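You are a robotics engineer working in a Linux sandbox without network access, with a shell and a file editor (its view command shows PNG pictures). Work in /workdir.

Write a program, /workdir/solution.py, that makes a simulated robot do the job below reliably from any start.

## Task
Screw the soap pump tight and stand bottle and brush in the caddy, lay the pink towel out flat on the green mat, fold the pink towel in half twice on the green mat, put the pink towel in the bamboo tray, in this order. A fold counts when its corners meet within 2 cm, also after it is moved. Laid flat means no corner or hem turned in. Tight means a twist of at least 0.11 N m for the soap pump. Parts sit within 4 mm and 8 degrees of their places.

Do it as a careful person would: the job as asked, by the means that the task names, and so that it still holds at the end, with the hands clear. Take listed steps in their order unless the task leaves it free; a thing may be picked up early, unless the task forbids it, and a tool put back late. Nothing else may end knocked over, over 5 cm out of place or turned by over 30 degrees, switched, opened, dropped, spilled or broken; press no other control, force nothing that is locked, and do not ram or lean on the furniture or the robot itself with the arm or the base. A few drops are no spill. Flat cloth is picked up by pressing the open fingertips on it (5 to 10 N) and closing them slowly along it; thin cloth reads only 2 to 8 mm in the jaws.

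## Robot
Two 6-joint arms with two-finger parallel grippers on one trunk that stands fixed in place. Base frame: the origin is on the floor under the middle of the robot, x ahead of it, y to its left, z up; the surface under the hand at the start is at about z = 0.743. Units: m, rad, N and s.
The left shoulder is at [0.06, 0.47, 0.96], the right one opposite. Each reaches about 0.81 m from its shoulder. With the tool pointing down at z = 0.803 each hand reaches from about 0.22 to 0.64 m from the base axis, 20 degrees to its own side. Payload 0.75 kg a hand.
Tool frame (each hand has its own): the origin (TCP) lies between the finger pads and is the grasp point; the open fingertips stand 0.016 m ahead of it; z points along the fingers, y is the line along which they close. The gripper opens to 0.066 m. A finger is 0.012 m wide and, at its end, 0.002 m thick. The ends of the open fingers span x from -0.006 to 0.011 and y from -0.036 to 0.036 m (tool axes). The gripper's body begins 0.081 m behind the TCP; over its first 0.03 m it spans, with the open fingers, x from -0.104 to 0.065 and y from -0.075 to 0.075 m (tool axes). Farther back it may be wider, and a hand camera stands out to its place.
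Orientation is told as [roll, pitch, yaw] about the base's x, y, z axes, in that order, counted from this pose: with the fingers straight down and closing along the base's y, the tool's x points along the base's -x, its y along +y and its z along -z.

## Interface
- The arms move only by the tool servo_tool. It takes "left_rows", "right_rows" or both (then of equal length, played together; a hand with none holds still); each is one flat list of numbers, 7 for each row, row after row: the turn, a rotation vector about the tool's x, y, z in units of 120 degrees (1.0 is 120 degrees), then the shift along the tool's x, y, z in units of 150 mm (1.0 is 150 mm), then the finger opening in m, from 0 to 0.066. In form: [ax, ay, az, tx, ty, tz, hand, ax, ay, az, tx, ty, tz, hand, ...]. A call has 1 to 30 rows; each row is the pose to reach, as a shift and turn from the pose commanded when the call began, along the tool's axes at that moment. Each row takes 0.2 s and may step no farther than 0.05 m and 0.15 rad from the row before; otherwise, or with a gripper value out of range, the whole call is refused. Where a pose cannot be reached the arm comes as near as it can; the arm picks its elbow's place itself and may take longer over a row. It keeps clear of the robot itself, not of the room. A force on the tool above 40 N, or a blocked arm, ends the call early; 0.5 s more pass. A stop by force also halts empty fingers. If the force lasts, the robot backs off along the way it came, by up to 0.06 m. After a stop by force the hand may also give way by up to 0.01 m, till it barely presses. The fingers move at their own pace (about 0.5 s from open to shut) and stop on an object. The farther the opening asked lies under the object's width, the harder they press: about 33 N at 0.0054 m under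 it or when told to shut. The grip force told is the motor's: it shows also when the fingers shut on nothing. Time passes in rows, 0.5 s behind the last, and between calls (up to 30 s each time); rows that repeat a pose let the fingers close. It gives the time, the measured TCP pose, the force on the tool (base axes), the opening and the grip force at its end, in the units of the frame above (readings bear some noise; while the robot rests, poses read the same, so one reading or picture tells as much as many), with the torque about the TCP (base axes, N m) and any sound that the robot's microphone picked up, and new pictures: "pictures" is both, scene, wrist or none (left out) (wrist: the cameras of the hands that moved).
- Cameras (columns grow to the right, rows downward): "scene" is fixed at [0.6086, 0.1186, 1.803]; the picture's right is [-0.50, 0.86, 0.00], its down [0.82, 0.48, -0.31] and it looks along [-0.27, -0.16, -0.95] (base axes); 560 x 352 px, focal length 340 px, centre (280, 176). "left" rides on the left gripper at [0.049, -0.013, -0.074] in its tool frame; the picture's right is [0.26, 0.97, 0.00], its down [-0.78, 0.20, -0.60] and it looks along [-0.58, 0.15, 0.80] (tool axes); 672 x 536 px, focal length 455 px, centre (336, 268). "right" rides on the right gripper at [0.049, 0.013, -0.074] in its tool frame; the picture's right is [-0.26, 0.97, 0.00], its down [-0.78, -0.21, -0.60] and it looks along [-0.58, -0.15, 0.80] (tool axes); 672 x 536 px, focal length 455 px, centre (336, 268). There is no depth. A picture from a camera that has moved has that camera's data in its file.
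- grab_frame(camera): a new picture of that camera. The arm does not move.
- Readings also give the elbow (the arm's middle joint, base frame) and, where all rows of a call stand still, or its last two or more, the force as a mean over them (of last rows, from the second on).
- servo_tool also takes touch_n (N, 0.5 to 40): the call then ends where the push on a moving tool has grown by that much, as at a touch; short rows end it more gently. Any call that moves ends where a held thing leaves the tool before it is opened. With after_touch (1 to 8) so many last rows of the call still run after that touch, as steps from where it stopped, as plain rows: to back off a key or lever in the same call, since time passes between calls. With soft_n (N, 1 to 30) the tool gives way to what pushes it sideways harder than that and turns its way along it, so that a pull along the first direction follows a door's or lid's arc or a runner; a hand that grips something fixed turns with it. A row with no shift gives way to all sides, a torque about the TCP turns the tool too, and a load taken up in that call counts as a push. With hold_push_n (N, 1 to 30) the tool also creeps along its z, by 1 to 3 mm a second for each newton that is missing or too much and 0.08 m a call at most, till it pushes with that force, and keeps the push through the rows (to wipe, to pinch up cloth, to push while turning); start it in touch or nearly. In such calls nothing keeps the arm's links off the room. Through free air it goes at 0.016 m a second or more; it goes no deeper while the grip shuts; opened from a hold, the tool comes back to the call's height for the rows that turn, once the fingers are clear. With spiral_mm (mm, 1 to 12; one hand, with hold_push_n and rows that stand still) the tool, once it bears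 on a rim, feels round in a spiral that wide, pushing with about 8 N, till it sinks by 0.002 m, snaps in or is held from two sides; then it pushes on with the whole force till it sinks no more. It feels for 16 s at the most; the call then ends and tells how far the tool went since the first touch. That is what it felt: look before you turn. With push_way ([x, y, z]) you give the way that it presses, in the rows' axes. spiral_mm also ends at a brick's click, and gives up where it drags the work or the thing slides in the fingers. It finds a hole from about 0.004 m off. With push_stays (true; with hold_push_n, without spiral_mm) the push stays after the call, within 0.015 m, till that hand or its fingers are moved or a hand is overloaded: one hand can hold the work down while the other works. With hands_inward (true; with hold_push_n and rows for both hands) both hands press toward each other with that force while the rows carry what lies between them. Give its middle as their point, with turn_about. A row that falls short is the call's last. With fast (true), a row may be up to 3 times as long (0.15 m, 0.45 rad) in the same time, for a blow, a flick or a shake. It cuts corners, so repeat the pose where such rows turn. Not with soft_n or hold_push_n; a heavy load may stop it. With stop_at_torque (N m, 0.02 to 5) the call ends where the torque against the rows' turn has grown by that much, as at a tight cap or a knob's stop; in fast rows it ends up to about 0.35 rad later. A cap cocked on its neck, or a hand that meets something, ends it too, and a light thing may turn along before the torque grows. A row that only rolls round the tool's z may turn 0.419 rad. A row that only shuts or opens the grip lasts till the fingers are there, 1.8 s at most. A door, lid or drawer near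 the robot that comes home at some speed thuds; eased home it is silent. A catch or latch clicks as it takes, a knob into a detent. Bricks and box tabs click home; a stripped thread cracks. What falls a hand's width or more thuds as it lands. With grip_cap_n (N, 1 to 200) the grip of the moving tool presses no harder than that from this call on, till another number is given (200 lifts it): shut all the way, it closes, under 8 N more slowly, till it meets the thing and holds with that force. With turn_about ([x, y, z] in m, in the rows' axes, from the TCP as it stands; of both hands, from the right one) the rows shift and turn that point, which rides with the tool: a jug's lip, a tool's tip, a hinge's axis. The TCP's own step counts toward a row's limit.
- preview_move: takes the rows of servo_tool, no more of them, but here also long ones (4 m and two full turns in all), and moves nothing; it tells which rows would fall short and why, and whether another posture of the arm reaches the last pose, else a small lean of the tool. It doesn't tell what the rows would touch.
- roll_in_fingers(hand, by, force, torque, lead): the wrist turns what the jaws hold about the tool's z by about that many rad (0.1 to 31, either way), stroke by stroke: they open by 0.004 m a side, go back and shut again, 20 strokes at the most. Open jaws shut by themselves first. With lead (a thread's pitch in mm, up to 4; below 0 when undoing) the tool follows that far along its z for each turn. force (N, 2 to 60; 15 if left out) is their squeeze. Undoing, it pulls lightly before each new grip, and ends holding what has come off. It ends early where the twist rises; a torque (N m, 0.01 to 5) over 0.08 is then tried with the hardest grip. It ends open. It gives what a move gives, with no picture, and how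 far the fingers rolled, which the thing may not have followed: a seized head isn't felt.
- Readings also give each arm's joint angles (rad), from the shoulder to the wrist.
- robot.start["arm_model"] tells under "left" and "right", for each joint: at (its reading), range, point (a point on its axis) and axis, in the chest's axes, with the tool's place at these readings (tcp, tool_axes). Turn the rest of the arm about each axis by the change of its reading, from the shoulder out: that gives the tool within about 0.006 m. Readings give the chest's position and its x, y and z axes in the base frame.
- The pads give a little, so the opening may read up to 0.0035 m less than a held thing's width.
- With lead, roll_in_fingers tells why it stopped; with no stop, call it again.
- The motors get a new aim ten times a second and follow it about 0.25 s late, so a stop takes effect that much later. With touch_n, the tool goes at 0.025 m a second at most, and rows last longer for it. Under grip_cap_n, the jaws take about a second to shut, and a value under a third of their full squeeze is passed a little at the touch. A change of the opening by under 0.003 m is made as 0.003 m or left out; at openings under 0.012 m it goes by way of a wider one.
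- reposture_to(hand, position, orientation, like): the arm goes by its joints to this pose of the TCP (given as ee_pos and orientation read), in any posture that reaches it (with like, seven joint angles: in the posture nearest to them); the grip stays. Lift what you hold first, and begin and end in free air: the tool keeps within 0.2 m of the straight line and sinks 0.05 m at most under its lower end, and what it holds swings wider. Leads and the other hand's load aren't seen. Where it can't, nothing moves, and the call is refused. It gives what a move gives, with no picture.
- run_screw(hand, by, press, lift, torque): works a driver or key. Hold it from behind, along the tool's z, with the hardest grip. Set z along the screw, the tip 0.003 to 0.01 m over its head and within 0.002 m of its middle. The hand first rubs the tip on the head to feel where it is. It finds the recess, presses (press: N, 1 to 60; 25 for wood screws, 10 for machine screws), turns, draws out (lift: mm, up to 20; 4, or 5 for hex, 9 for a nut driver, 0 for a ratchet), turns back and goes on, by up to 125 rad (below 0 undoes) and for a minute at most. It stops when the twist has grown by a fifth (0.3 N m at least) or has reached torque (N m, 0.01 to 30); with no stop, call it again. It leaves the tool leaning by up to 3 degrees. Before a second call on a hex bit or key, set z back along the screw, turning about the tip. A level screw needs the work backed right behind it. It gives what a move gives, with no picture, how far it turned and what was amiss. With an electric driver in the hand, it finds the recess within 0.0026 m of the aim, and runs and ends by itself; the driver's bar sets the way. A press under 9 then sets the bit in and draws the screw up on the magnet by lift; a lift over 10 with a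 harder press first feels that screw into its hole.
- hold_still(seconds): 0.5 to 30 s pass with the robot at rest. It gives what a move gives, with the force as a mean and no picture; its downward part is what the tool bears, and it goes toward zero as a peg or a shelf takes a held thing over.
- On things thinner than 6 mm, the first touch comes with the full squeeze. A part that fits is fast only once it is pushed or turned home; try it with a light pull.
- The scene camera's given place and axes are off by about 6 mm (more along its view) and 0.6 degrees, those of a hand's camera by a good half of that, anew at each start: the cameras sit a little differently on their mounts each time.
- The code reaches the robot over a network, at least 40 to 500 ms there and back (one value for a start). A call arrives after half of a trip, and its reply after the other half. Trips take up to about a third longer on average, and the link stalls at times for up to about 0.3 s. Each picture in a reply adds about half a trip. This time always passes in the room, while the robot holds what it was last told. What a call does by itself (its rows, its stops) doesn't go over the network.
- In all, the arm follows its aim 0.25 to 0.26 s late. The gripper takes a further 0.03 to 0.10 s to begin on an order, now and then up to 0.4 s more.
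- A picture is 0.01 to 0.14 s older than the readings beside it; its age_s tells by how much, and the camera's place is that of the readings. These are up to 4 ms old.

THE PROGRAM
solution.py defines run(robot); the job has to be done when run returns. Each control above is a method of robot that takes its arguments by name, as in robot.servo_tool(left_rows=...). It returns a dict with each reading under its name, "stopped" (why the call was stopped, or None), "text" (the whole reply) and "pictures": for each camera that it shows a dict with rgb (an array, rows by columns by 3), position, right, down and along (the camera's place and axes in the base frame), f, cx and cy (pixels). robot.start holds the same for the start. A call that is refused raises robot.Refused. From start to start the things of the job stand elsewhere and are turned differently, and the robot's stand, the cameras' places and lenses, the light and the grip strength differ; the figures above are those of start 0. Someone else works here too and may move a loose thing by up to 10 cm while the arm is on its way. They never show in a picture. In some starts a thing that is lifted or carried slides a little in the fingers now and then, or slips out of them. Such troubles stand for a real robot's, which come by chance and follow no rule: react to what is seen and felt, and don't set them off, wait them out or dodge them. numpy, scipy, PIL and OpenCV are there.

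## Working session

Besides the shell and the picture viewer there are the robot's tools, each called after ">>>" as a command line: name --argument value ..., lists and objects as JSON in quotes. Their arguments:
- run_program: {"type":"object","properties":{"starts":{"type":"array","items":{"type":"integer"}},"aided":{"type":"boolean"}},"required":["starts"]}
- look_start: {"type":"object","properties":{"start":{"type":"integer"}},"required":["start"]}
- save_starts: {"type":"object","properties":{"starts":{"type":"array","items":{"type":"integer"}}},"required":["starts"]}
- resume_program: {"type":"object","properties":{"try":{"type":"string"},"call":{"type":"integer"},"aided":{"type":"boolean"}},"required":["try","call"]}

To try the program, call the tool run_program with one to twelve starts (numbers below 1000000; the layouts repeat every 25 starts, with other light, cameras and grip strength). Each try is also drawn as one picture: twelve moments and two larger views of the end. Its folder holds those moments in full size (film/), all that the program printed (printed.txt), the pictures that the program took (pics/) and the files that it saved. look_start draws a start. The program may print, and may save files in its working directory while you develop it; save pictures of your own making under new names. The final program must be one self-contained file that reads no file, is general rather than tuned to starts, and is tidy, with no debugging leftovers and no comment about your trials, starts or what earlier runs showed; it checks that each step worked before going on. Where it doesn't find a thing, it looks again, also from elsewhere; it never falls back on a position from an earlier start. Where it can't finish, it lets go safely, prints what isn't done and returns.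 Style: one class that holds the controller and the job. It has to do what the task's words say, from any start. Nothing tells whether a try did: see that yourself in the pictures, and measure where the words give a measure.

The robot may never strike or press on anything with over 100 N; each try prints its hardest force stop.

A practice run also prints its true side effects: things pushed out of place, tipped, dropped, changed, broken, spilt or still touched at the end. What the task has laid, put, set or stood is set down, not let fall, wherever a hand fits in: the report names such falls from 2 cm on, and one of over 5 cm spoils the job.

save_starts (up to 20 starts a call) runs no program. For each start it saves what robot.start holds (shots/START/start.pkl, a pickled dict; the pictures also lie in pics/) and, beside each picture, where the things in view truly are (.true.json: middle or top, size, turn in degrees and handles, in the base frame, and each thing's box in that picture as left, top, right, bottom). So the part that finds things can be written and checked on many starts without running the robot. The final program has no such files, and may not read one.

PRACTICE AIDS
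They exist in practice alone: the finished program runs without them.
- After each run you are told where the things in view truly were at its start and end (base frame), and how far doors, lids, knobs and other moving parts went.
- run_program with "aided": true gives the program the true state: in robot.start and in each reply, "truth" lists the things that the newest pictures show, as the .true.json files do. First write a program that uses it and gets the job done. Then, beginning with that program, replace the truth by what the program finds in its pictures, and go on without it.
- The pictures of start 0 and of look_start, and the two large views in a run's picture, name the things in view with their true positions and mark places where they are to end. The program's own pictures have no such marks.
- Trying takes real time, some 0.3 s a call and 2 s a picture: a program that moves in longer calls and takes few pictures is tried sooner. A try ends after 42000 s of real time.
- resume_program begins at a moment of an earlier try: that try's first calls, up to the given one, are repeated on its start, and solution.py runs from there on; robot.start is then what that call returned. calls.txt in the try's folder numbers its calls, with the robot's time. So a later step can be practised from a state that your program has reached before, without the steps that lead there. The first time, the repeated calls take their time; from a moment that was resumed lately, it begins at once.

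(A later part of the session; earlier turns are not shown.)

```bash
cd /workdir/dev; sed -n 1,280p src/p_towel.py
```

```text
    # ------------------------------------------------------------ holding cloth

    def fingertip(self, hand):
        position, axes = self.goal(hand)
        return position + axes @ FINGERTIP

    def spin(self, hand):
        """How far the hand is rolled against the plane of its arm."""
        arm = self.arm[hand]
        return -arm.goal[5] * arm.links.sense[5] - arm.goal[3] * arm.links.sense[3] * np.cos(arm.goal[4])

    def unleaned(self, hand):
        """The tool's axes as they are turned now, but with the fingers straight down."""
        axes = self.goal(hand)[1]
        return turn(turn_between(axes[:, 2], -UP)) @ axes

    def reaching(self, hand, tip, axes):
        """These tool axes, swung outward just enough for the fingertips to reach a point."""
        hinge = level(self.outward(hand, tip) - np.pi / 2)
        for lean in np.radians(np.arange(0, 120, 3)):
            leaned = turn(lean * hinge) @ axes
            if self.within_reach(hand, tip - leaned @ FINGERTIP, leaned):
                return leaned
        raise RuntimeError(f"the {hand} hand cannot reach {np.round(tip, 3)}")

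    def pinch_axes(self, hand, tip, closing, freedom=0.0, roll=0.0, margin=0.016):
        """A tool that closes about along a heading; roll lowers the finger that lies toward that heading."""
        out = self.outward(hand, tip)
        options = sorted(((lean, off, flip) for lean in np.radians(np.arange(-20, 53, 4)) for flip in (0, np.pi)
                          for off in np.linspace(-freedom, freedom, 7 if freedom else 1)),
                         key=lambda option: abs(option[0]) + 0.7 * abs(option[1]) + 0.1 * option[2])
        for margin, roll in ((margin, roll), (margin / 2, roll), (0.003, roll), (0.003, roll / 2), (0.0, 0.0)):
            for lean, off, flip in options:
                yaw = out + wrap(closing + off - np.pi / 2 - out, np.pi)
                axes = turn(roll * level(closing + off + np.pi / 2)) @ tool_axes(yaw + flip, lean, yaw)
                if abs(wrap(yaw + flip - out)) < 2.2 and all(
                        self.has_room(tip + 0.012 * UP + shift * level(closing) - axes @ FINGERTIP, axes, 0.0, None, margin, hand)
                        for shift in (-0.012, 0.012)):
                    return axes
        raise RuntimeError(f"the {hand} hand cannot reach {np.round(tip, 3)}")

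    def trace(self, tips, axes=None, step=0.03, **options):
        """Leads the fingertips of one or both hands through lists of points, in step with each other."""
        legs = {hand: [] for hand in tips}
        for hand, points in tips.items():
            joints = self.arm[hand].goal
            for point, frame in zip(points, axes[hand] if axes else [self.unleaned(hand)] * len(points)):
                frame = self.reaching(hand, point, frame)
                leg = np.array([joints] + self.line(hand, point - frame @ FINGERTIP, frame, step / 3, joints))
                legs[hand].append(leg)
                joints = leg[-1]
        counts = [round(max(max(1, (len(leg) - 1) * max(1 / 3, np.abs(np.diff(leg, axis=0)).max() / 0.28)) for leg in both))
                  for both in zip(*legs.values())]
        return self.follow({hand: [row for leg, count in zip(legs[hand], counts) for row in resampled(leg, count)]
                            for hand in tips}, **options)

    def carry_cloth(self, tips, axes=None, step=0.04):
        stopped = self.trace(tips, axes, step)
        if not all(self.holds_cloth(hand) for hand in tips):
            raise RuntimeError("the towel slipped from the fingers")
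        if stopped:
            raise RuntimeError("the towel could not be moved")

    def come_over(self, grips):
        """Brings open hands through free air to above their grips."""
        paths = {}
        for hand, grip in grips.items():
            top = at_height(grip.middles[0], SAFE_Z)
            frame = self.reaching(hand, top, grip.axes)
            paths[hand] = self.arc(hand, self.posture(hand, top - frame @ FINGERTIP, frame))
        self.follow(paths, dict.fromkeys(grips, OPEN))
        for hand in grips:
            if not self.arm[hand].sure:
                self.resync(hand)

    def rise(self, *hands):
        self.trace({hand: [at_height(self.fingertip(hand), max(SAFE_Z, self.fingertip(hand)[2]))] for hand in hands},
                   {hand: [self.goal(hand)[1]] for hand in hands}, 0.045)

    def turn_down(self, tips):
        """Brings hands that may hold the towel to points, the fingers down, by the shortest way of the joints."""
        ends = {}
        for hand, tip in tips.items():
            axes = self.reaching(hand, tip, self.unleaned(hand))
            ends[hand] = self.posture(hand, tip - axes @ FINGERTIP, axes)
        count = max(len(self.arc(hand, end)) for hand, end in ends.items())
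        return self.follow({hand: resampled(np.array([self.arm[hand].goal, end]), count) for hand, end in ends.items()})

    def slide_fingers(self, middles, opening, **options):
        """Moves the fingers steadily to an opening while their middle goes through points, one for each row."""
        paths, openings = {}, {}
        for hand, points in middles.items():
            arm, axes = self.arm[hand], self.reaching(hand, points[-1], self.goal(hand)[1])
            paths[hand] = [self.line(hand, point - axes @ FINGERTIP, axes)[-1] for point in [*points, points[-1], points[-1]]]
            openings[hand] = np.r_[np.linspace(arm.opening, opening, len(points) + 1)[1:], opening, opening]
        return self.follow(paths, openings, free=False, **options)

    def press(self, tips, axes, firm):
        """Lowers the fingertips toward points until they press on something.

        Returns how much higher they have to aim to keep a share of that pressure."""
        give = {hand: PRESS * np.clip((norm((tip - self.arm[hand].links.shoulder)[:2]) / 0.52) ** 2, 0.65, 1.2)
                for hand, tip in tips.items()}
        rise = {hand: -give[hand] for hand in tips}
        for _ in range(4):
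            stopped = self.trace({hand: [tip + rise[hand] * UP] for hand, tip in tips.items()},
                                 {hand: [frame] for hand, frame in axes.items()}, 0.008, free=False)
            if stopped:
                return {hand: self.fingertip(hand)[2] - tip[2] - firm * give[hand] for hand, tip in tips.items()}
            errors = {hand: self.pose(hand)[0][2] - self.goal(hand)[0][2] - give[hand] for hand in tips}
            self.say("press", mm(list(errors.values())), "rise", mm(list(rise.values())), [mm(self.pose(hand)[0] - self.goal(hand)[0]).tolist() for hand in tips])
            rise = {hand: rise[hand] + errors[hand] for hand in tips}
            if all(errors[hand] > -0.35 * give[hand] for hand in tips):
                break
        return {hand: rise[hand] + (1 - firm) * give[hand] for hand in tips}

    def shut(self, hands, rows, force):
        """Closes the fingers steadily while the arms stand still."""
        tracks = {hand: np.c_[np.tile(self.arm[hand].command, (rows + 3, 1)),
                              np.r_[np.linspace(self.arm[hand].opening, 0, rows + 1), 0, 0]] for hand in hands}
        for hand in hands:
            self.arm[hand].opening = 0.0
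        self.play(tracks, grip_cap_n=force)

    def pinch(self, grips, force=200):
        """Presses the open fingertips on the cloth, closes them along it, and lifts them a little."""
        axes = {hand: grip.axes for hand, grip in grips.items()}
        span = max(grip.span for grip in grips.values())
        self.trace({hand: grip.middles[0] + np.outer([0.04, 0.015], UP) for hand, grip in grips.items()},
                   {hand: [axes[hand]] * 2 for hand in grips}, openings=dict.fromkeys(grips, span))
        rise = self.press({hand: grip.middles[0] for hand, grip in grips.items()}, axes, max(grip.firm for grip in grips.values()))
        sweeps = any(len(grip.middles) > 2 for grip in grips.values())
        stopped = self.slide_fingers({hand: grip.middles[1:] + rise[hand] * UP for hand, grip in grips.items()},
                                     0.0 if sweeps else span, grip_cap_n=200)
        if stopped or not sweeps:
            self.shut(grips, 3 if sweeps else 9, force)
        self.say("drift", [mm(placed(self.pose(h), FINGERTIP) - g.middles[-1]).tolist() for h, g in grips.items()]); self.mark("shut")
        self.trace({hand: [self.fingertip(hand) + grip.lift] for hand, grip in grips.items()},
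                   {hand: [axes[hand]] for hand in grips}, 0.015, free=False)
        for hand in grips:
            if not self.arm[hand].sure:
                self.resync(hand)
        self.say("width", [float(mm(self.width(hand))) for hand in grips]); self.mark("lifted")
        return all(self.holds_cloth(hand) for hand in grips)

    def top_grip(self, hand, point, closing, freedom, layers):
        """A grip in which both fingers gather the cloth between them."""
        axes = self.pinch_axes(hand, at_height(point, MAT_Z), closing, freedom)
        point = at_height(point, MAT_Z + layers * LAYER + 0.005 * abs(axes[2, 0]))
        return SimpleNamespace(middles=np.array([point, point]), axes=axes, span=0.054, lift=0.03 * UP, firm=1.0)

    def edge_grip(self, hand, edge, outward, span=0.058, roll=0.06, layer=1, freedom=0.0):
        """A grip in which one finger rests on a layer of the cloth while the other sweeps its edge up against it."""
        edge, height = at_height(edge, MAT_Z), layer * LAYER - 0.0005
        axes = self.pinch_axes(hand, edge - 0.035 * outward, heading(outward), freedom, roll)
        across = axes[:, 1] * np.sign(axes[:, 1] @ outward)
        inner = at_height(edge + 0.009 * unit(at_height(across, 0)) - span * across, MAT_Z + 0.005 * abs(axes[2, 0]))
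        middles = [inner + opening / 2 * across + max(height, -opening * across[2]) * UP for opening in np.linspace(span, 0, 11)]
        return SimpleNamespace(middles=np.array(middles), axes=axes, span=span, lift=0.03 * (UP - outward), firm=1.0)

    def holds_cloth(self, hand):
        return 0.0001 < self.width(hand) < 0.03

    def lay_down(self, ends, way, drop, axes=None):
        """Lifts the held cloth, which hangs down by a drop, and lays it down behind the hands as they go one way to their ends."""
        axes = axes or {hand: self.unleaned(hand) for hand in ends}
        starts = {hand: at_height(end - (drop + 0.055) * way, MAT_Z + drop + 0.02) for hand, end in ends.items()}
        self.carry_cloth({hand: [at_height(self.fingertip(hand), start[2] + 0.03), start + 0.035 * UP, start]
                          for hand, start in starts.items()}, {hand: [self.unleaned(hand), axes[hand], axes[hand]] for hand in ends})
        self.tw()
        self.carry_cloth({hand: [starts[hand] + 0.07 * way - 0.04 * UP, end - 0.03 * way + 0.02 * UP, end]
                          for hand, end in ends.items()}, {hand: [axes[hand]] * 3 for hand in ends}, 0.025)
        self.tw()

    def release_cloth(self, ways, opening, stroke=0.0):
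        """Opens the hands so that the finger on one side moves away and the other follows by a stroke, and lifts them."""
        across = {hand: at_height(self.goal(hand)[1][:, 1], 0) for hand in ways}
        shifts = np.linspace(0, opening / 2 + stroke, 6)[1:, None]
        self.slide_fingers({hand: self.fingertip(hand) + shifts * np.sign(across[hand] @ way) * across[hand]
                            for hand, way in ways.items()}, opening)
        self.rise(*ways)

    def viewpoint(self, hand, target, distance, slant, bearing=None):
        """The tool's pose from which its camera looks at a target, as steeply as the arm allows."""
        camera = self.arm[hand].camera
        bearing = self.outward(hand, target) if bearing is None else bearing
        for slant in np.arange(slant, 1.7, 0.05):
            ahead, axes = tool_axes(bearing, slant)[:, 2], tool_axes(bearing, slant - 0.62)
            axes = turn(turn_between(axes @ camera.axes[:, 2], ahead)) @ axes
            position = target - distance * ahead - axes @ camera.position
            if self.within_reach(hand, position, axes):
                return position, axes
        raise RuntimeError(f"the {hand} hand cannot look at {np.round(target, 3)}")

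    def watch(self, hand, target, distance, slant=0.4, bearing=None):
        self.travel(hand, *self.viewpoint(hand, target, distance, slant, bearing), OPEN)
        return self.look(hand)

    def inspect(self, spots):
        """For each hand, a picture of its spot from straight above."""
        self.follow({hand: self.arc(hand, self.posture(hand, *self.viewpoint(hand, at_height(spot, MAT_Z), 0.3, 0.0, 0.0)))
                     for hand, spot in spots.items()}, dict.fromkeys(spots, OPEN))
        return {hand: self.look(hand) for hand in spots}

    def on_mat(self, x, y, z=0.0):
        return at_height(self.mat, MAT_Z) + about_z(self.mat[2]) @ [x, y, z]

    def survey(self, layers=1):
        """The towel as the scene camera shows it with the arms out of the way."""
        self.park(*HANDS)
        sheet = sheet_of(cloth_map([self.look("scene")], MAT_Z + LAYER * (layers + 1) / 4)[0])
        self.say("sheet", mm(sheet.middle), mm(sheet.size), "area %.3f" % (sheet.area / TOWEL.prod()), np.round([corner_angle(sheet, c) for c in sheet.corners], 2), [has_open_edge(sheet, s) for s in (-1, 1)], lies_flat(sheet)); self.tw()
        return sheet

    # ------------------------------------------------------------ spreading the towel

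    def grab_heap(self, sheet):
        """Takes a heap by the tip that sticks out most, a folded towel by its open corner. Returns the hand that holds it."""
        middle, folded = sheet.points.mean(0), sheet.area > 0.85 * sheet.size.prod()
        hand = "left" if middle[1] > 0.05 else "right"
        for attempt in range(4):
            cloth = cloth_map([self.watch(hand, middle, 0.42)], MAT_Z + 0.008)[0]
            if attempt == 0 and folded:
                tip, inward = cloth_tip(cloth, level(np.radians(-45 if middle[1] < self.mat[1] - 0.28 else -135)))
                place = tip + 0.042 * inward, heading(inward) + np.pi / 2, 0.6, min(TOWEL.prod() / sheet.area, 4)
            elif attempt == 0:
                points = GRID[cloth]
                far = points[np.argmax(norm(points - points.mean(0)))]
                tip, inward = cloth_tip(cloth, unit(far - points.mean(0)), far)
                place = tip + 0.028 * inward, heading(inward) + np.pi / 2, 0.6, 1
            else:
                depth = cv2.distanceTransform(cloth.astype(np.uint8), cv2.DIST_L2, 5) * CELL
                points = GRID[depth > min(0.01 + 0.015 * attempt + 0.035 * folded, 0.8 * depth.max())]
                point = points[np.argmin(norm(points - [0.4, 0.2 * SIDE[hand], 0]))]
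                place = point, self.outward(hand, point) + np.pi / 2, 0.4, min(TOWEL.prod() / sheet.area, 4)
            self.say("heap", attempt, mm(place[0]))
            try:
                grip = self.top_grip(hand, *place)
            except RuntimeError:
                continue
            if self.pinch({hand: grip}):
                return hand
        raise RuntimeError("the towel could not be picked up")

    def take_lowest_corner(self, holder, taker, bite):
        """Lifts the towel clear by one hand, and the other takes its lowest corner from below. Returns how far down that hung."""
        side = SIDE[holder]
        below = np.array([0.38, 0.1 * side, 0.99])
        self.carry_cloth({holder: [at_height(below, 1.08), at_height(below, 1.45)]}, step=0.045)
        for aside in (0.0, -0.5, 0.4):
            view = self.watch(taker, below, 0.38, 1.5, 1.65 * side)
            if pink_mask(view).sum() < 4000:
                self.carry_cloth({holder: [at_height(below, 1.3)]})
                view = self.look(taker)
            first, plumb = lowest_ray(view), (self.fingertip(holder), UP)
            tip = meeting_point([first, plumb], [1, 0.01])
            axes = tool_axes(self.outward(taker, tip) + aside * side, np.pi / 2)
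            self.swing(taker, tip - 0.03 * UP - 0.16 * axes[:, 2], axes)
            tip = meeting_point([first, plumb, lowest_ray(self.look(taker))], [1, 0.01, 3])
            self.move(taker, tip - 0.015 * UP - 0.075 * axes[:, 2], step=0.025)
            view = self.look(taker)
            tip = meeting_point([first, plumb, lowest_ray(view)], [1, 0.01, 3])
            aim = hanging_middle(view, tip, axes[:, 2], bite) + 0.004 * axes[:, 2] - PAD_X * axes[:, 0]
            self.say("tip", mm(tip), mm(aim - tip)); self.tw()
            path = self.line(taker, aim - 0.015 * UP, step=0.025)
            self.follow({taker: path + path[-1:] + self.line(taker, aim + bite * UP, step=0.014, start=path[-1])})
            self.set_fingers(taker, 0.0, 4, grip_cap_n=200)
            self.say("length", int(1000 * norm(tip - plumb[0])), "width", mm(self.width(taker))); self.tw()
            if self.width(taker) > 0.001:
                return norm(tip - plumb[0])
            self.move(taker, tip - 0.13 * axes[:, 2], opening=OPEN)
        raise RuntimeError("the towel's corner could not be taken")

    def take_diagonal(self, sheet):
        """Passes the towel from hand to hand until they hold opposite corners. Returns the span that makes it taut."""
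        holder, span = self.grab_heap(sheet), 0.465
        for enough, bite in ((0.49, 0.024), (0.455, 0.024), (0.45, 0.024), (1.0, 0.06), (1.0, 0.024), (0.45, 0.024), (0.43, 0.024)):
            taker, side = HANDS[holder == "left"], SIDE[holder]
            length = self.take_lowest_corner(holder, taker, bite)
```

```bash
cd /workdir/dev; sed -n 280,545p src/p_towel.py
```

```text
            length = self.take_lowest_corner(holder, taker, bite)
            if length > 0.37:
                self.carry_cloth({holder: [self.fingertip(holder) + [0, 0.04 * side, -0.09]]})
            else:
                self.carry_cloth({holder: [self.fingertip(taker) + length * np.array([0, 0.65 * side, 0.5])]})
                self.set_fingers(holder, OPEN)
            stopped = self.turn_down({hand: np.array([0.36, 0.15 * SIDE[hand], 1.1]) for hand in HANDS})
            if stopped or not self.holds_cloth(taker):
                raise RuntimeError("the towel slipped from the fingers")
            if length > enough and self.holds_cloth(holder):
                return span
            self.set_fingers(holder, OPEN)
            holder, span = taker, 0.487
        raise RuntimeError("the towel's corners were not found")

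    def lay_out(self, side, span, height, drop, axes=None):
        """Lays the towel on the mat by the corners of a long edge, which ends on the near (-1) or far (1) side."""
        ahead = np.clip(0.4 - self.mat[0], -0.02, 0.02) + side * (drop - TOWEL[0] / 2)
        self.lay_down({hand: self.on_mat(ahead, SIDE[hand] * span / 2 - 0.019, height) for hand in HANDS},
                      side * level(self.mat[2]), drop, axes)
        self.release_cloth({hand: np.array([side, 0.5 * SIDE[hand], 0]) for hand in HANDS}, 0.04, 0.02)
        self.laid_by = side

    def shake_out(self, sheet):
        """Finds opposite corners, lays the towel down by them, and changes one for a corner of a long edge."""
        span, middle = self.take_diagonal(sheet), self.mat[1] - 0.03
        self.lay_down({hand: np.array([0.51, middle + SIDE[hand] * span / 2, MAT_Z + 0.02]) for hand in HANDS}, level(0), 0.25)
        hand, tip = top_flap(self.look("scene"), middle)
        self.release_cloth({hand: level(SIDE[hand] * np.pi / 2)}, 0.05)
        for _ in range(3):
            view = self.watch(hand, at_height(tip, MAT_Z), 0.33)
            tip, inward = cloth_tip(cloth_map([view], MAT_Z + 0.005)[0], level(SIDE[hand] * np.radians(160)), tip)
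            self.say("flap", hand, mm(tip), inward)
            if self.pinch({hand: self.edge_grip(hand, tip + 0.006 * inward, -inward, 0.054, freedom=0.6)}):
                return self.lay_out(-1, 0.39, 0.016, 0.278)
        raise RuntimeError("the towel's corner could not be picked up")

    def lift_edge(self, corners, side, layer=1):
        """Takes a long edge of the first or second layer by its two corners. Returns the way along it."""
        along = unit(corners["left"] - corners["right"])
        outward = side * np.cross(along, UP)
        grips = {hand: self.edge_grip(hand, corners[hand] - SIDE[hand] * INSET * along, outward, layer=layer) for hand in HANDS}
        self.come_over(grips)
        if not self.pinch(grips):
            self.trace({hand: [grip.middles[-1] + 0.008 * UP] for hand, grip in grips.items()})
            self.release_cloth(dict.fromkeys(HANDS, outward), 0.04, 0.03)
            raise RuntimeError("the towel's corners could not be picked up")
        self.tw()
        return along

    def lay_again(self, corners, side, layer=1):
        """Lifts the towel by the two free corners of a long edge, so that whatever is turned in falls open."""
        along = self.lift_edge(corners, side, layer)
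        span = min(norm(self.fingertip("left") - self.fingertip("right")) + 0.02, TOWEL[1] + 0.008 - 2 * INSET)
        swing = about_z(self.mat[2] + np.pi / 2 - heading(along))
        self.lay_out(side, span, 0.012, 0.255, {hand: swing @ self.unleaned(hand) for hand in HANDS})

    def spread_towel(self):
        """Returns the towel once it lies flat on the mat."""
        side = 1
        for _ in range(6):
            sheet = self.survey()
            if lies_flat(sheet) and np.all(np.abs(sheet.points - self.on_mat(0, 0))[:, :2] < MAT_HALF + 0.004):
                return sheet
            sides = [one for one in (side, -side) if has_open_edge(sheet, one)]
            if sides:
                self.lay_again({hand: sheet.corners[sides[0], SIDE[hand]] for hand in HANDS}, sides[0])
            else:
                self.shake_out(sheet)
            side = -sides[0] if sides else 1
        raise RuntimeError("the towel does not come to lie flat")

    def drop_towel(self):
        """After a step has failed: lowers what the hands still hold onto the mat, and lets go."""
        holding = [hand for hand in HANDS if self.arm[hand].opening == 0]
        for hand in HANDS:
            if hand not in holding:
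                self.set_fingers(hand, OPEN)
                self.rise(hand)
                self.park(hand)
        if holding:
            spots = {hand: self.on_mat(0, SIDE[hand] * (0.03 + 0.05 * len(holding))) for hand in holding}
            self.rise(*holding)
            self.turn_down({hand: spot + 0.3 * UP for hand, spot in spots.items()})
            self.trace({hand: [spot + 0.05 * UP] for hand, spot in spots.items()})
            self.release_cloth({hand: SIDE[hand] * level(np.pi / 2) for hand in holding}, OPEN)

    # ------------------------------------------------------------ folding the towel

    def inspect_fold(self, bases, ways, layers):
        """Looks down on the corners of a fold, whose lowest layer is expected at these places.

        Returns for each the corner of the top layer, that of all layers together, and their gap both ways."""
        corners = {}
        for hand, view in self.inspect(bases).items():
            base = at_height(bases[hand], MAT_Z + 0.75 * layers * LAYER)
            top, outer = stack_corner(view, base - 0.005 * ways[hand].sum(0), ways[hand])
            seen, known = ways[hand] @ (outer - top), ways[hand] @ (base - top)
            gap = np.where(seen > layers * LAYER / 2, seen, np.minimum(known, seen))
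            self.say("gap", hand, view.n, [mm(v).tolist() for v in (top, outer, base, seen, known, norm(gap))]); self.mark("check")
            corners[hand] = SimpleNamespace(top=top, outer=outer, gap=gap)
        return corners

    def fold_long(self, sheet):
        """Carries the far corners over onto the near ones, which are drawn along a little. Returns how they meet."""
        first = self.lift_edge({hand: sheet.corners[1, SIDE[hand]] for hand in HANDS}, 1)
        along = unit(sheet.corners[-1, 1] - sheet.corners[-1, -1])
        across, paths = np.cross(along, UP), {}
        middle = (sheet.corners[-1, 1] + sheet.corners[-1, -1]) / 2 + (0.011 if self.laid_by > 0 else 0.002) * across
        for hand in HANDS:
            start = self.fingertip(hand)
            end = middle + SIDE[hand] * (0.216 - INSET) * along + (0.0415 + 0.003 * SIDE[hand]) * across
            paths[hand] = [at_height(start + share * (end - start), MAT_Z + height)
                           for share, height in ((0.3, 0.085), (0.55, 0.095), (0.8, 0.06), (0.95, 0.028), (1, 0.018))]
        swing = about_z(heading(along) - heading(first))
        self.carry_cloth(paths, {hand: [swing @ self.unleaned(hand)] * 5 for hand in HANDS}, 0.02)
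        self.release_cloth(dict.fromkeys(HANDS, -across), 0.05)
        return self.inspect_fold({hand: middle + SIDE[hand] * TOWEL[1] / 2 * along for hand in HANDS},
                                 {hand: np.array([-across, SIDE[hand] * along]) for hand in HANDS}, 2)

    def spread_and_fold(self):
        """Lays the towel flat and folds it once, and opens it again until the corners meet well. Returns their places."""
        for _ in range(4):
            self.steps_done = 3
            sheet = self.spread_towel()
            self.steps_done = 4
            self.note_flat()  #dev
            corners = self.fold_long(sheet)
            if all(abs(corner.gap[0]) < 0.013 and norm(corner.gap) < 0.018 for corner in corners.values()):
                return {hand: corner.outer for hand, corner in corners.items()}
            self.say("REOPEN")
            self.lay_again({hand: corner.top for hand, corner in corners.items()}, -1, layer=2)
        raise RuntimeError("the corners of the folded towel do not meet")

    def fold_across(self, corners):
        """Carries the left end of the doubled towel over onto its right end. Returns the place of its four corners."""
        along = unit(corners["left"] - corners["right"])
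        across = np.cross(along, UP)
        grips = {"left": self.edge_grip("left", corners["left"] + 0.055 * across - 0.002 * along, along, roll=0.17, layer=2)}
        self.park("right")
        self.come_over(grips)
        if not self.pinch(grips):
            raise RuntimeError("the towel could not be picked up")
        axes = self.unleaned("left")
        apex = np.array([self.fingertip("left")[0], 0.235, MAT_Z + 0.22])
        self.carry_cloth({"left": [at_height(self.fingertip("left"), MAT_Z + 0.14), apex, apex - 0.06 * along - 0.02 * UP]},
                         {"left": [axes] * 3}, 0.025)
        base = sheet_of(cloth_map([self.look("scene")], MAT_Z + LAYER)[0] & (GRID[..., 1] < 0.06))
        ways, axes = -base.axes.T[[1, 0]], about_z(heading(base.axes[:, 1]) - heading(along)) @ axes
        corner = base.corners[-1, -1] + 0.003 * ways.sum(0)
        self.say("base", mm(corner), mm(base.size)); self.mark("apex")
        end = at_height(corner - np.array([0.046, 0.058]) @ ways, MAT_Z + 0.028)
        self.carry_cloth({"left": [end - 0.03 * ways[0] + 0.025 * UP, end, end]}, {"left": [axes] * 3}, 0.02)
        self.follow({"left": [self.arm["left"].goal]})
        self.release_cloth({"left": ways[0]}, self.width("left") + 0.03, 0.027)
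        self.park("left")
        corner = self.inspect_fold({"right": corner}, {"right": ways}, 4)["right"]
        if norm(corner.gap) > 0.019:
            raise RuntimeError(f"the corners of the folded towel lie {1000 * norm(corner.gap):.0f} mm apart")
        return corner.outer

    # ------------------------------------------------------------ putting the towel away

    def find_tray(self):
        """The middle of the tray's floor, and its axes with x pointing away from the robot."""
        if not (self.notice(self.look("scene"), TRAY)
                or self.notice(self.watch("right", self.on_mat(0, -0.39), 0.45, 0.1, 0.0), TRAY)):
            raise RuntimeError("the bamboo tray was not found")
        origin, frame = self.things[TRAY.name]
        return origin + 0.006 * UP, about_z(wrap(heading(frame[:, 0]), np.pi))

    def take_stack(self, sheet, corner):
        """Sets the fingers on the mat on both sides of the four corners, slides them up to the hems, and gathers them."""
        inward = unit(sheet.axes[:, 0] + sheet.axes[:, 1])
        middles = at_height(corner, MAT_Z) + np.outer([0.02, 0.029], inward)
        axes = self.pinch_axes("right", middles[1], heading(inward) + np.pi / 2, margin=0.008)
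        grip = SimpleNamespace(middles=middles + 0.005 * abs(axes[2, 0]) * UP, axes=axes, span=OPEN,
                               lift=0.025 * (UP + 0.3 * inward), firm=0.4)
        self.say("corner", mm(corner), mm(grip.middles[-1]), axes[:, 2]); self.mark("before")
        self.come_over({"right": grip})
        if not self.pinch({"right": grip}, 10):
            raise RuntimeError("the folded towel could not be picked up")
        return grip

    def stow(self, corner):
        """Lifts the folded towel by its four corners and lays it in the tray, the open end away from the robot."""
        sheet = self.survey(4)
        if sheet.area > 0.31 * TOWEL.prod():
            raise RuntimeError("the towel's layers do not lie on each other")
        floor, frame = self.find_tray()
        grip = self.take_stack(sheet, corner)
        here, swing = at_height(grip.middles[-1], MAT_Z), frame @ about_z(np.pi / 2) @ sheet.axes.T
        pull, drop = unit(here - sheet.middle), 0.135 + norm(here - sheet.middle)
        pitched = turn(0.45 * np.cross(pull, UP)) @ grip.axes
        self.carry_cloth({"right": [here - 0.04 * pull + 0.14 * UP, here - 0.06 * pull + (drop + 0.04) * UP]},
                         {"right": [pitched] * 2}, 0.025)
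        self.mark("hanging")
        middle = floor + frame @ [-0.01, 0.003, 0]
        end = middle + swing @ (grip.middles[-1] - sheet.middle)
        path = [at_height(end, floor[2] + height) - back * swing @ pull
                for back, height in ((drop, drop + 0.04), (drop - 0.005, drop - 0.005), (0.1, 0.105), (0.03, 0.035))]
        self.carry_cloth({"right": path + [end + 0.006 * UP]}, {"right": [swing @ pitched] * 3 + [swing @ grip.axes] * 2}, 0.025)
        self.mark("over")
        self.slide_fingers({"right": [end + 0.004 * UP] * 5}, 0.058)
        self.rise("right")
        self.check_stowed(middle + swing @ (corner - sheet.middle), floor, frame)

    def check_stowed(self, corner, floor, frame):
        """Makes sure that the corners still meet and that all of the towel lies within the tray's rim."""
        view, ways = self.inspect({"right": corner})["right"], np.array([frame[:, 0], -frame[:, 1]])
        top, outer = stack_corner(view, corner - 0.005 * ways.sum(0), ways)
        self.say("gap tray", view.n, [mm(v).tolist() for v in (top, outer, corner, ways @ (outer - top), norm(outer - top))]); self.mark("moved")
        self.side_looks(top, outer, floor, frame)  #dev
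        if norm(outer - top) > 0.0165:
            raise RuntimeError("the corners of the folded towel have shifted")
        sheet = self.survey(4)
        if self.notice(self.look("scene"), TRAY, track=True):
            floor, frame = self.things[TRAY.name]
        reach = np.percentile(np.abs((sheet.points - floor) @ frame)[:, :2], 99.5, axis=0)
        self.say("reach", mm(reach))
        if sheet.area > 0.31 * TOWEL.prod() or np.any(reach > TRAY_HALF + 0.008):
            raise RuntimeError("the towel does not lie folded within the tray")

    def put_towel_away(self):
        corner = self.fold_across(self.spread_and_fold())
        self.steps_done = 5
        self.stow(corner)
        self.steps_done = 6

    # ------------------------------------------------------------ the whole job

    def persist(self, recover, step, *arguments, attempts=4):
        """Does a step. Where it fails, gets the hands free and begins the step anew."""
        for attempt in range(1, attempts + 1):
            self.retrying = attempt > 1
            try:
                return step(*arguments)
            except Exception as failure:
                self.trouble(failure)  #dev
                print(f"Attempt {attempt} to {STEPS[self.steps_done]} failed: {failure}.")
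                try:
                    recover()
                except Exception:
                    self.stand_down()
        raise RuntimeError(f"{attempts} attempts have failed")

    def stand_down(self):
        """Opens both hands, and takes them up and out of the way."""
        self.cargo = None
        for hand in HANDS:
            with suppress(Exception):
                self.set_fingers(hand, OPEN)
                self.rise(hand)
                self.park(hand)

    def work(self):
        try:
            self.persist(self.stand_down, self.calibrate, attempts=2)
            self.fill_caddy()
            self.persist(self.drop_towel, self.put_towel_away, attempts=10)
            print("The job is done.")
        except Exception as failure:
            self.stand_down()
            print(f"Stopped: {failure}. Not done: {'; '.join(STEPS[self.steps_done:])}.")
```

```bash
cd /workdir/runs; ls 029_start408 | head; grep -n -i "brush\|Attempt\|trouble" 029_start408/log.txt | cut -c1-260 | head -70; cat ../dev/devbase.py
```

```text
calls.txt
film
film.png
flat0.pkl
fold1_0.pkl
fold2_0.pkl
log.txt
on.pkl
pics
printed.txt
3:[ 29.5]   see brush [230.2, 410.8, 740.0] tilt 0 err [-4.8, 2.8, -0.0] q 0.00 
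82:[256.4]   see brush [232.2, 407.1, 740.0] tilt 0 err [-2.8, -0.9, 0.0] q 0.00 
83:[261.6]   see brush [231.9, 408.9, 740.0] tilt 0 err [-3.1, 0.9, 0.0] q 0.97 
84:[262.6]   see brush [231.8, 409.2, 740.0] tilt 0 err [-3.2, 1.1, 0.0] q 0.97 
86:[265.1]   see brush [231.6, 409.0, 743.8] tilt 0 err [-3.4, 1.0, 3.8] q 0.98 
87:[265.1] RETRY RuntimeError('the brush is not between the fingers') ['stand_in_caddy', 'stand_in_caddy', 'take', 'close_on']
90:[275.4]   see brush [231.6, 407.5, 740.0] tilt 0 err [-3.4, -0.5, 0.0] q 0.00 
91:[280.6]   see brush [231.9, 409.0, 740.0] tilt 0 err [-3.1, 1.0, 0.0] q 0.95 
92:[281.5]   see brush [231.9, 409.4, 740.0] tilt 0 err [-3.1, 1.4, 0.0] q 0.97 
94:[283.9]   see brush [231.5, 409.0, 743.7] tilt 0 err [-3.5, 1.0, 3.7] q 0.99 
95:[283.9] RETRY RuntimeError('the brush is not between the fingers') ['stand_in_caddy', 'stand_in_caddy', 'take', 'close_on']
98:[294.1]   see brush [231.8, 407.7, 740.0] tilt 0 err [-3.2, -0.3, 0.0] q 0.00 
99:[299.3]   see brush [231.5, 408.8, 740.0] tilt 0 err [-3.5, 0.8, 0.0] q 0.95 
100:[300.2]   see brush [231.7, 409.2, 740.0] tilt 0 err [-3.3, 1.2, 0.0] q 0.99 
102:[302.4]   see brush [231.7, 409.1, 743.8] tilt 0 err [-3.3, 1.1, 3.8] q 0.98 
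103:[302.4] RETRY RuntimeError('the brush is not between the fingers') ['stand_in_caddy', 'stand_in_caddy', 'take', 'close_on']
106:[312.6]   see brush [231.8, 407.3, 740.0] tilt 0 err [-3.2, -0.7, 0.0] q 0.00 
107:[317.8]   see brush [232.0, 408.8, 740.0] tilt 0 err [-3.1, 0.8, 0.0] q 0.96 
108:[318.7]   see brush [231.9, 409.0, 740.0] tilt 0 err [-3.1, 1.0, 0.0] q 0.98 
110:[321.1]   see brush [231.8, 409.1, 743.9] tilt 0 err [-3.2, 1.1, 3.9] q 0.98 
111:[321.1] RETRY RuntimeError('the brush is not between the fingers') ['stand_in_caddy', 'stand_in_caddy', 'take', 'close_on']
113:[324.8] FAILED 4 attempts have failed
# ======================= development only =======================
import pickle, time, os, sys
np.set_printoptions(precision=4,suppress=True,linewidth=170)
def mm(v): return np.round(np.asarray(v)*1000,1)
OPTIONS={}
class TimeUp(BaseException): pass
class Dev(Job):
    cap=4500; cycle=0; bugs=0
    def __init__(self,robot):
        self.resumed=robot.start['time_s']>0.5
        self.t0=time.time(); self.lags=[]; self.views=[]; self.verbose=False
        if self.resumed:
            s0=pickle.load(open('/workdir/shots/0/start.pkl','rb')); real=robot.start
            robot.start={**s0,**real,'pictures':s0['pictures'],'arm_model':s0['arm_model']}
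        super().__init__(robot)
        try: self.variant=int(os.getcwd().split('start')[-1])
        except Exception: self.variant=0
        self.key='%.4f_%.4f_%.1f'%(robot.start['left_ee_pos'][0],robot.start['right_ee_pos'][1],robot.start['pictures'].get('scene',{}).get('f',0))
        self.truths={t['name']:t for t in robot.start.get('truth',[])}
    def say(self,*a):
        with open('log.txt','a') as f: print('[%5.1f]'%self.reading['time_s'],*a,file=f)
        if a and str(a[0]).isupper() and a[0]!='TOWEL': print('[%5.1f r%4.0f]'%(self.reading['time_s'],time.time()-self.t0),*a,flush=True)
    def truth(self,name,cam='scene'):
        if cam: self.look(cam)
        return self.truths.get(name)
    def look(self,name):
        v=super().look(name)
        for t in self.reading.get('truth',[]): self.truths[t['name']]=t
        d={k:w for k,w in vars(v).items() if k!='rgb'}; d['t']=self.reading['time_s']; d['truth']=self.reading.get('truth'); d['n']=len(self.views)
        d['pose']={h:self.pose(h) for h in HANDS}; d['white']=self.white.get(name); d['mat']=self.mat; d['width']={h:self.width(h) for h in HANDS}
        os.makedirs('v',exist_ok=True); cv2.imwrite('v/%03d_%s.png'%(d['n'],name),v.rgb[...,::-1]); self.views.append(d); v.n=d['n']
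        pickle.dump(self.views,open('views.pkl','wb')); return v
    def follow(self,paths,openings=None,free=True,**o):
        if time.time()-self.t0>self.cap: raise TimeUp()
        before={h:self.read_joints(h) for h in paths}
        s=super().follow(paths,openings,free,**o)
        for h in paths:
            a=self.arm[h]
            if not s and not o and free: self.lags.append((h,before[h],self.read_joints(h),a.command.copy(),a.way.copy(),np.array(paths[h][-2] if len(paths[h])>1 else before[h])-paths[h][-1]))
            if self.verbose or s: self.say(h,len(paths[h]),'at',mm(self.pose(h)[0]),'err',mm(self.pose(h)[0]-forward(a.links,paths[h][-1])[0]),'F',self.reading[h+'_contact_force'],'w',mm(self.width(h)),(s or '')[:200])
        return s
    def state(self,name):
        pickle.dump({k:v for k,v in vars(self).items() if k not in('variant','robot','reading','t0','views','lags','resumed')},open(name+'.pkl','wb')); self.say('state',name,'time',self.reading['time_s'])
    def restore(self,path): vars(self).update(pickle.load(open('/workdir/runs/'+path+'.pkl','rb')))
    def adopt(self,path,sync=HANDS):
        self.restore(path)
        for h in HANDS:
            a=self.arm[h]; q=self.read_joints(h); a.goal=self.joints(h); a.command=q-sag_and_friction(a.links,q)[0]; a.way=np.zeros(6); a.bias*=0
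            a.opening=self.width(h) if self.width(h)>.02 else 0.
            if h in sync: self.resync(h)
    def quick(self):
        f='/workdir/dev/cal/'+self.key+'.pkl'
        if os.path.exists(f):
            c=pickle.load(open(f,'rb')); self.mat,self.scene_error,self.white=c[:3]
            for h in HANDS:
                self.resync(h); self.arm[h].offset,self.arm[h].camera=c[3][h]; self.arm[h].goal=self.arm[h].goal+self.arm[h].offset
            self.follow({h:self.line(h,at_height(self.goal(h)[0],1.05)) for h in HANDS}); self.park(*HANDS)
        else:
            self.calibrate()
            pickle.dump((self.mat,self.scene_error,self.white,{h:(self.arm[h].offset,self.arm[h].camera) for h in HANDS}),open('cal_'+self.key+'.pkl','wb'))
        self.say('mat',self.mat)
    def tw(self):
        t=self.truth('pink towel')
        if t: self.say('TOWEL',np.int32(mm(t['own_corners'])).tolist(),t['lies_open'],t['top_z'],'tips',[np.int32(mm(self.pose(h)[0]+self.pose(h)[1]@FINGERTIP)).tolist() for h in HANDS],[float(mm(self.width(h))) for h in HANDS])
        return t
    def mark(self,name):
        t=self.truth('pink towel')
        if t: self.say('@'+name,[np.round(mm(t['own_corners']),1).tolist(),{h:mm(self.pose(h)[0]+self.pose(h)[1]@FINGERTIP).tolist() for h in HANDS},{h:float(mm(self.width(h))) for h in HANDS}])
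    def true_pose(self,shape):
        t=self.truths.get({'brush':'nail brush','caddy':'stone caddy',FILLED.name:'stone caddy','tray':'bamboo tray',DISPENSER.name:'soap bottle'}.get(shape.name,shape.name))
        return t
    def seen(self,shape,pose,quality=None,before=None):
        t=self.true_pose(shape)
        if pose is None: self.say('  see',shape.name,'NONE'); return
        c=placed(pose,np.array({'soap pump':[.0055,0,.0215],'caddy':[0,0,.017],FILLED.name:[0,0,.017],'brush':[0,0,.033],'tray':[0,0,.011]}.get(shape.name,[0,0,.054])))
        self.say('  see',shape.name,mm(pose[0]).tolist(),'tilt %.0f'%np.degrees(np.arccos(np.clip(pose[1][2,2],-1,1))),'err',t and mm(c-t['centre']).tolist(),'' if quality is None else 'q %.2f'%quality,'' if before is None else 'moved %s'%mm(pose[0]-before[0]).tolist())
    def truth_line(self,*shapes):
        if not self.truths: return
        self.look('left'); self.say('  true',*[(s.name[-5:],np.int32(mm(t['centre'])).tolist(),t['yaw'],t['tilt']) for s in shapes for t in [self.true_pose(s)] if t],'F',self.reading['left_contact_force'],'T',self.reading['left_ft_torque'])
    def option(self,name,*values):
        v=values[OPTIONS.get(name,lambda n,c:0)(self.variant,self.cycle)%len(values)]; self.say('option',name,v); return v
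    def pushing(self): return self.variant%3!=2
    def tail(self):
        return ' | '.join(l for l in self.reading['text'].split('\n') if not l.startswith(('left_','right_','chest','time_s','truth')))[:500]
    def done(self): pickle.dump(self.lags,open('lags.pkl','wb'))
    order=None
    def note_flat(self):
        t=self.truth('pink towel')
        if t:
            C=np.array(t['own_corners']); self.order=[int(np.argmax(C[:,:2]@w)) for w in ([-1,-1],[1,-1],[1,1],[-1,1])]
            self.say('FLAT',t['lies_open'],self.laid_by); self.say('order',self.order); self.mark('flat')
        self.state('flat%d'%self.cycle)
    def report(self,name):
        t=self.truth('pink towel')
        if not t or not self.order: return
        C=np.array(t['own_corners'])[self.order]; D=norm(C[:,None,:2]-C[:,:2])
        if name=='FOLD1': self.say(name,np.int32(mm([C[2]-C[3],C[1]-C[0]])).tolist())
        else: self.say(name,mm(D.max()),np.int32(mm(C-C[0])).tolist())
    def fold_long(self,*a):
        try: return super().fold_long(*a)
        finally: self.report('FOLD1'); self.state('fold1_%d'%self.cycle)
    def fold_across(self,*a):
        try: self.corner=super().fold_across(*a); return self.corner
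        finally: self.report('FOLD2'); self.state('fold2_%d'%self.cycle)
    def stow(self,*a):
        try: return super().stow(*a)
        finally: self.report('TRAY')
    def trouble(self,e):
        import traceback
        self.say('RETRY',repr(e),[f.name for f in traceback.extract_tb(e.__traceback__)][1:]); self.tw()
        if self.steps_done>=3: self.cycle+=1
        if not isinstance(e,RuntimeError):
            self.bugs+=1; self.say('BUG',traceback.format_exc()[-700:])
            if self.bugs>1: raise TimeUp()
    def probe(self,name,spot):
        axes=tool_axes(self.outward('right',spot)); rows=[]
        self.trace({'right':[spot+.06*UP,spot+.034*UP]},{'right':[axes]*2},openings={'right':.014})
        for height in np.arange(.028 if name!='floor' else .01,-.013,-.003):
            self.trace({'right':[spot+height*UP]},{'right':[axes]},.008,free=False)
            rest=placed(self.pose('right'),FINGERTIP)[2]-spot[2]; rows.append([float(mm(height)),float(mm(rest)),self.reading['right_contact_force'][2]])
            if rest-height>.009: break
        self.say('probe',name,[mm(spot).tolist(),rows]); self.trace({'right':[spot+.06*UP]},{'right':[axes]})
    def side_looks(self,top,outer,floor,frame):
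        yaw=heading(frame[:,0]); self.say('side',[mm(floor).tolist(),round(float(yaw),3)])
        for distance,slant,bearing in ((.22,.95,1.5+yaw),(.17,.85,2.7)):
            try: self.say('sideview',self.watch('right',outer,distance,slant,bearing).n)
            except RuntimeError: pass
        c=at_height(top,floor[2]); self.travel('right',c+.15*UP,tool_axes(self.outward('right',c)))
        for name,d in (('corner',[-.022,.022,0]),('edge',[-.022,.11,0]),('middle',[-.15,.08,0])): self.probe(name,c+frame@d)
        if self.variant%2: self.probe('floor',at_height(floor+frame@[.128,0,0],floor[2]))
        self.rise('right'); self.mark('patted')
Failure=RuntimeError
```

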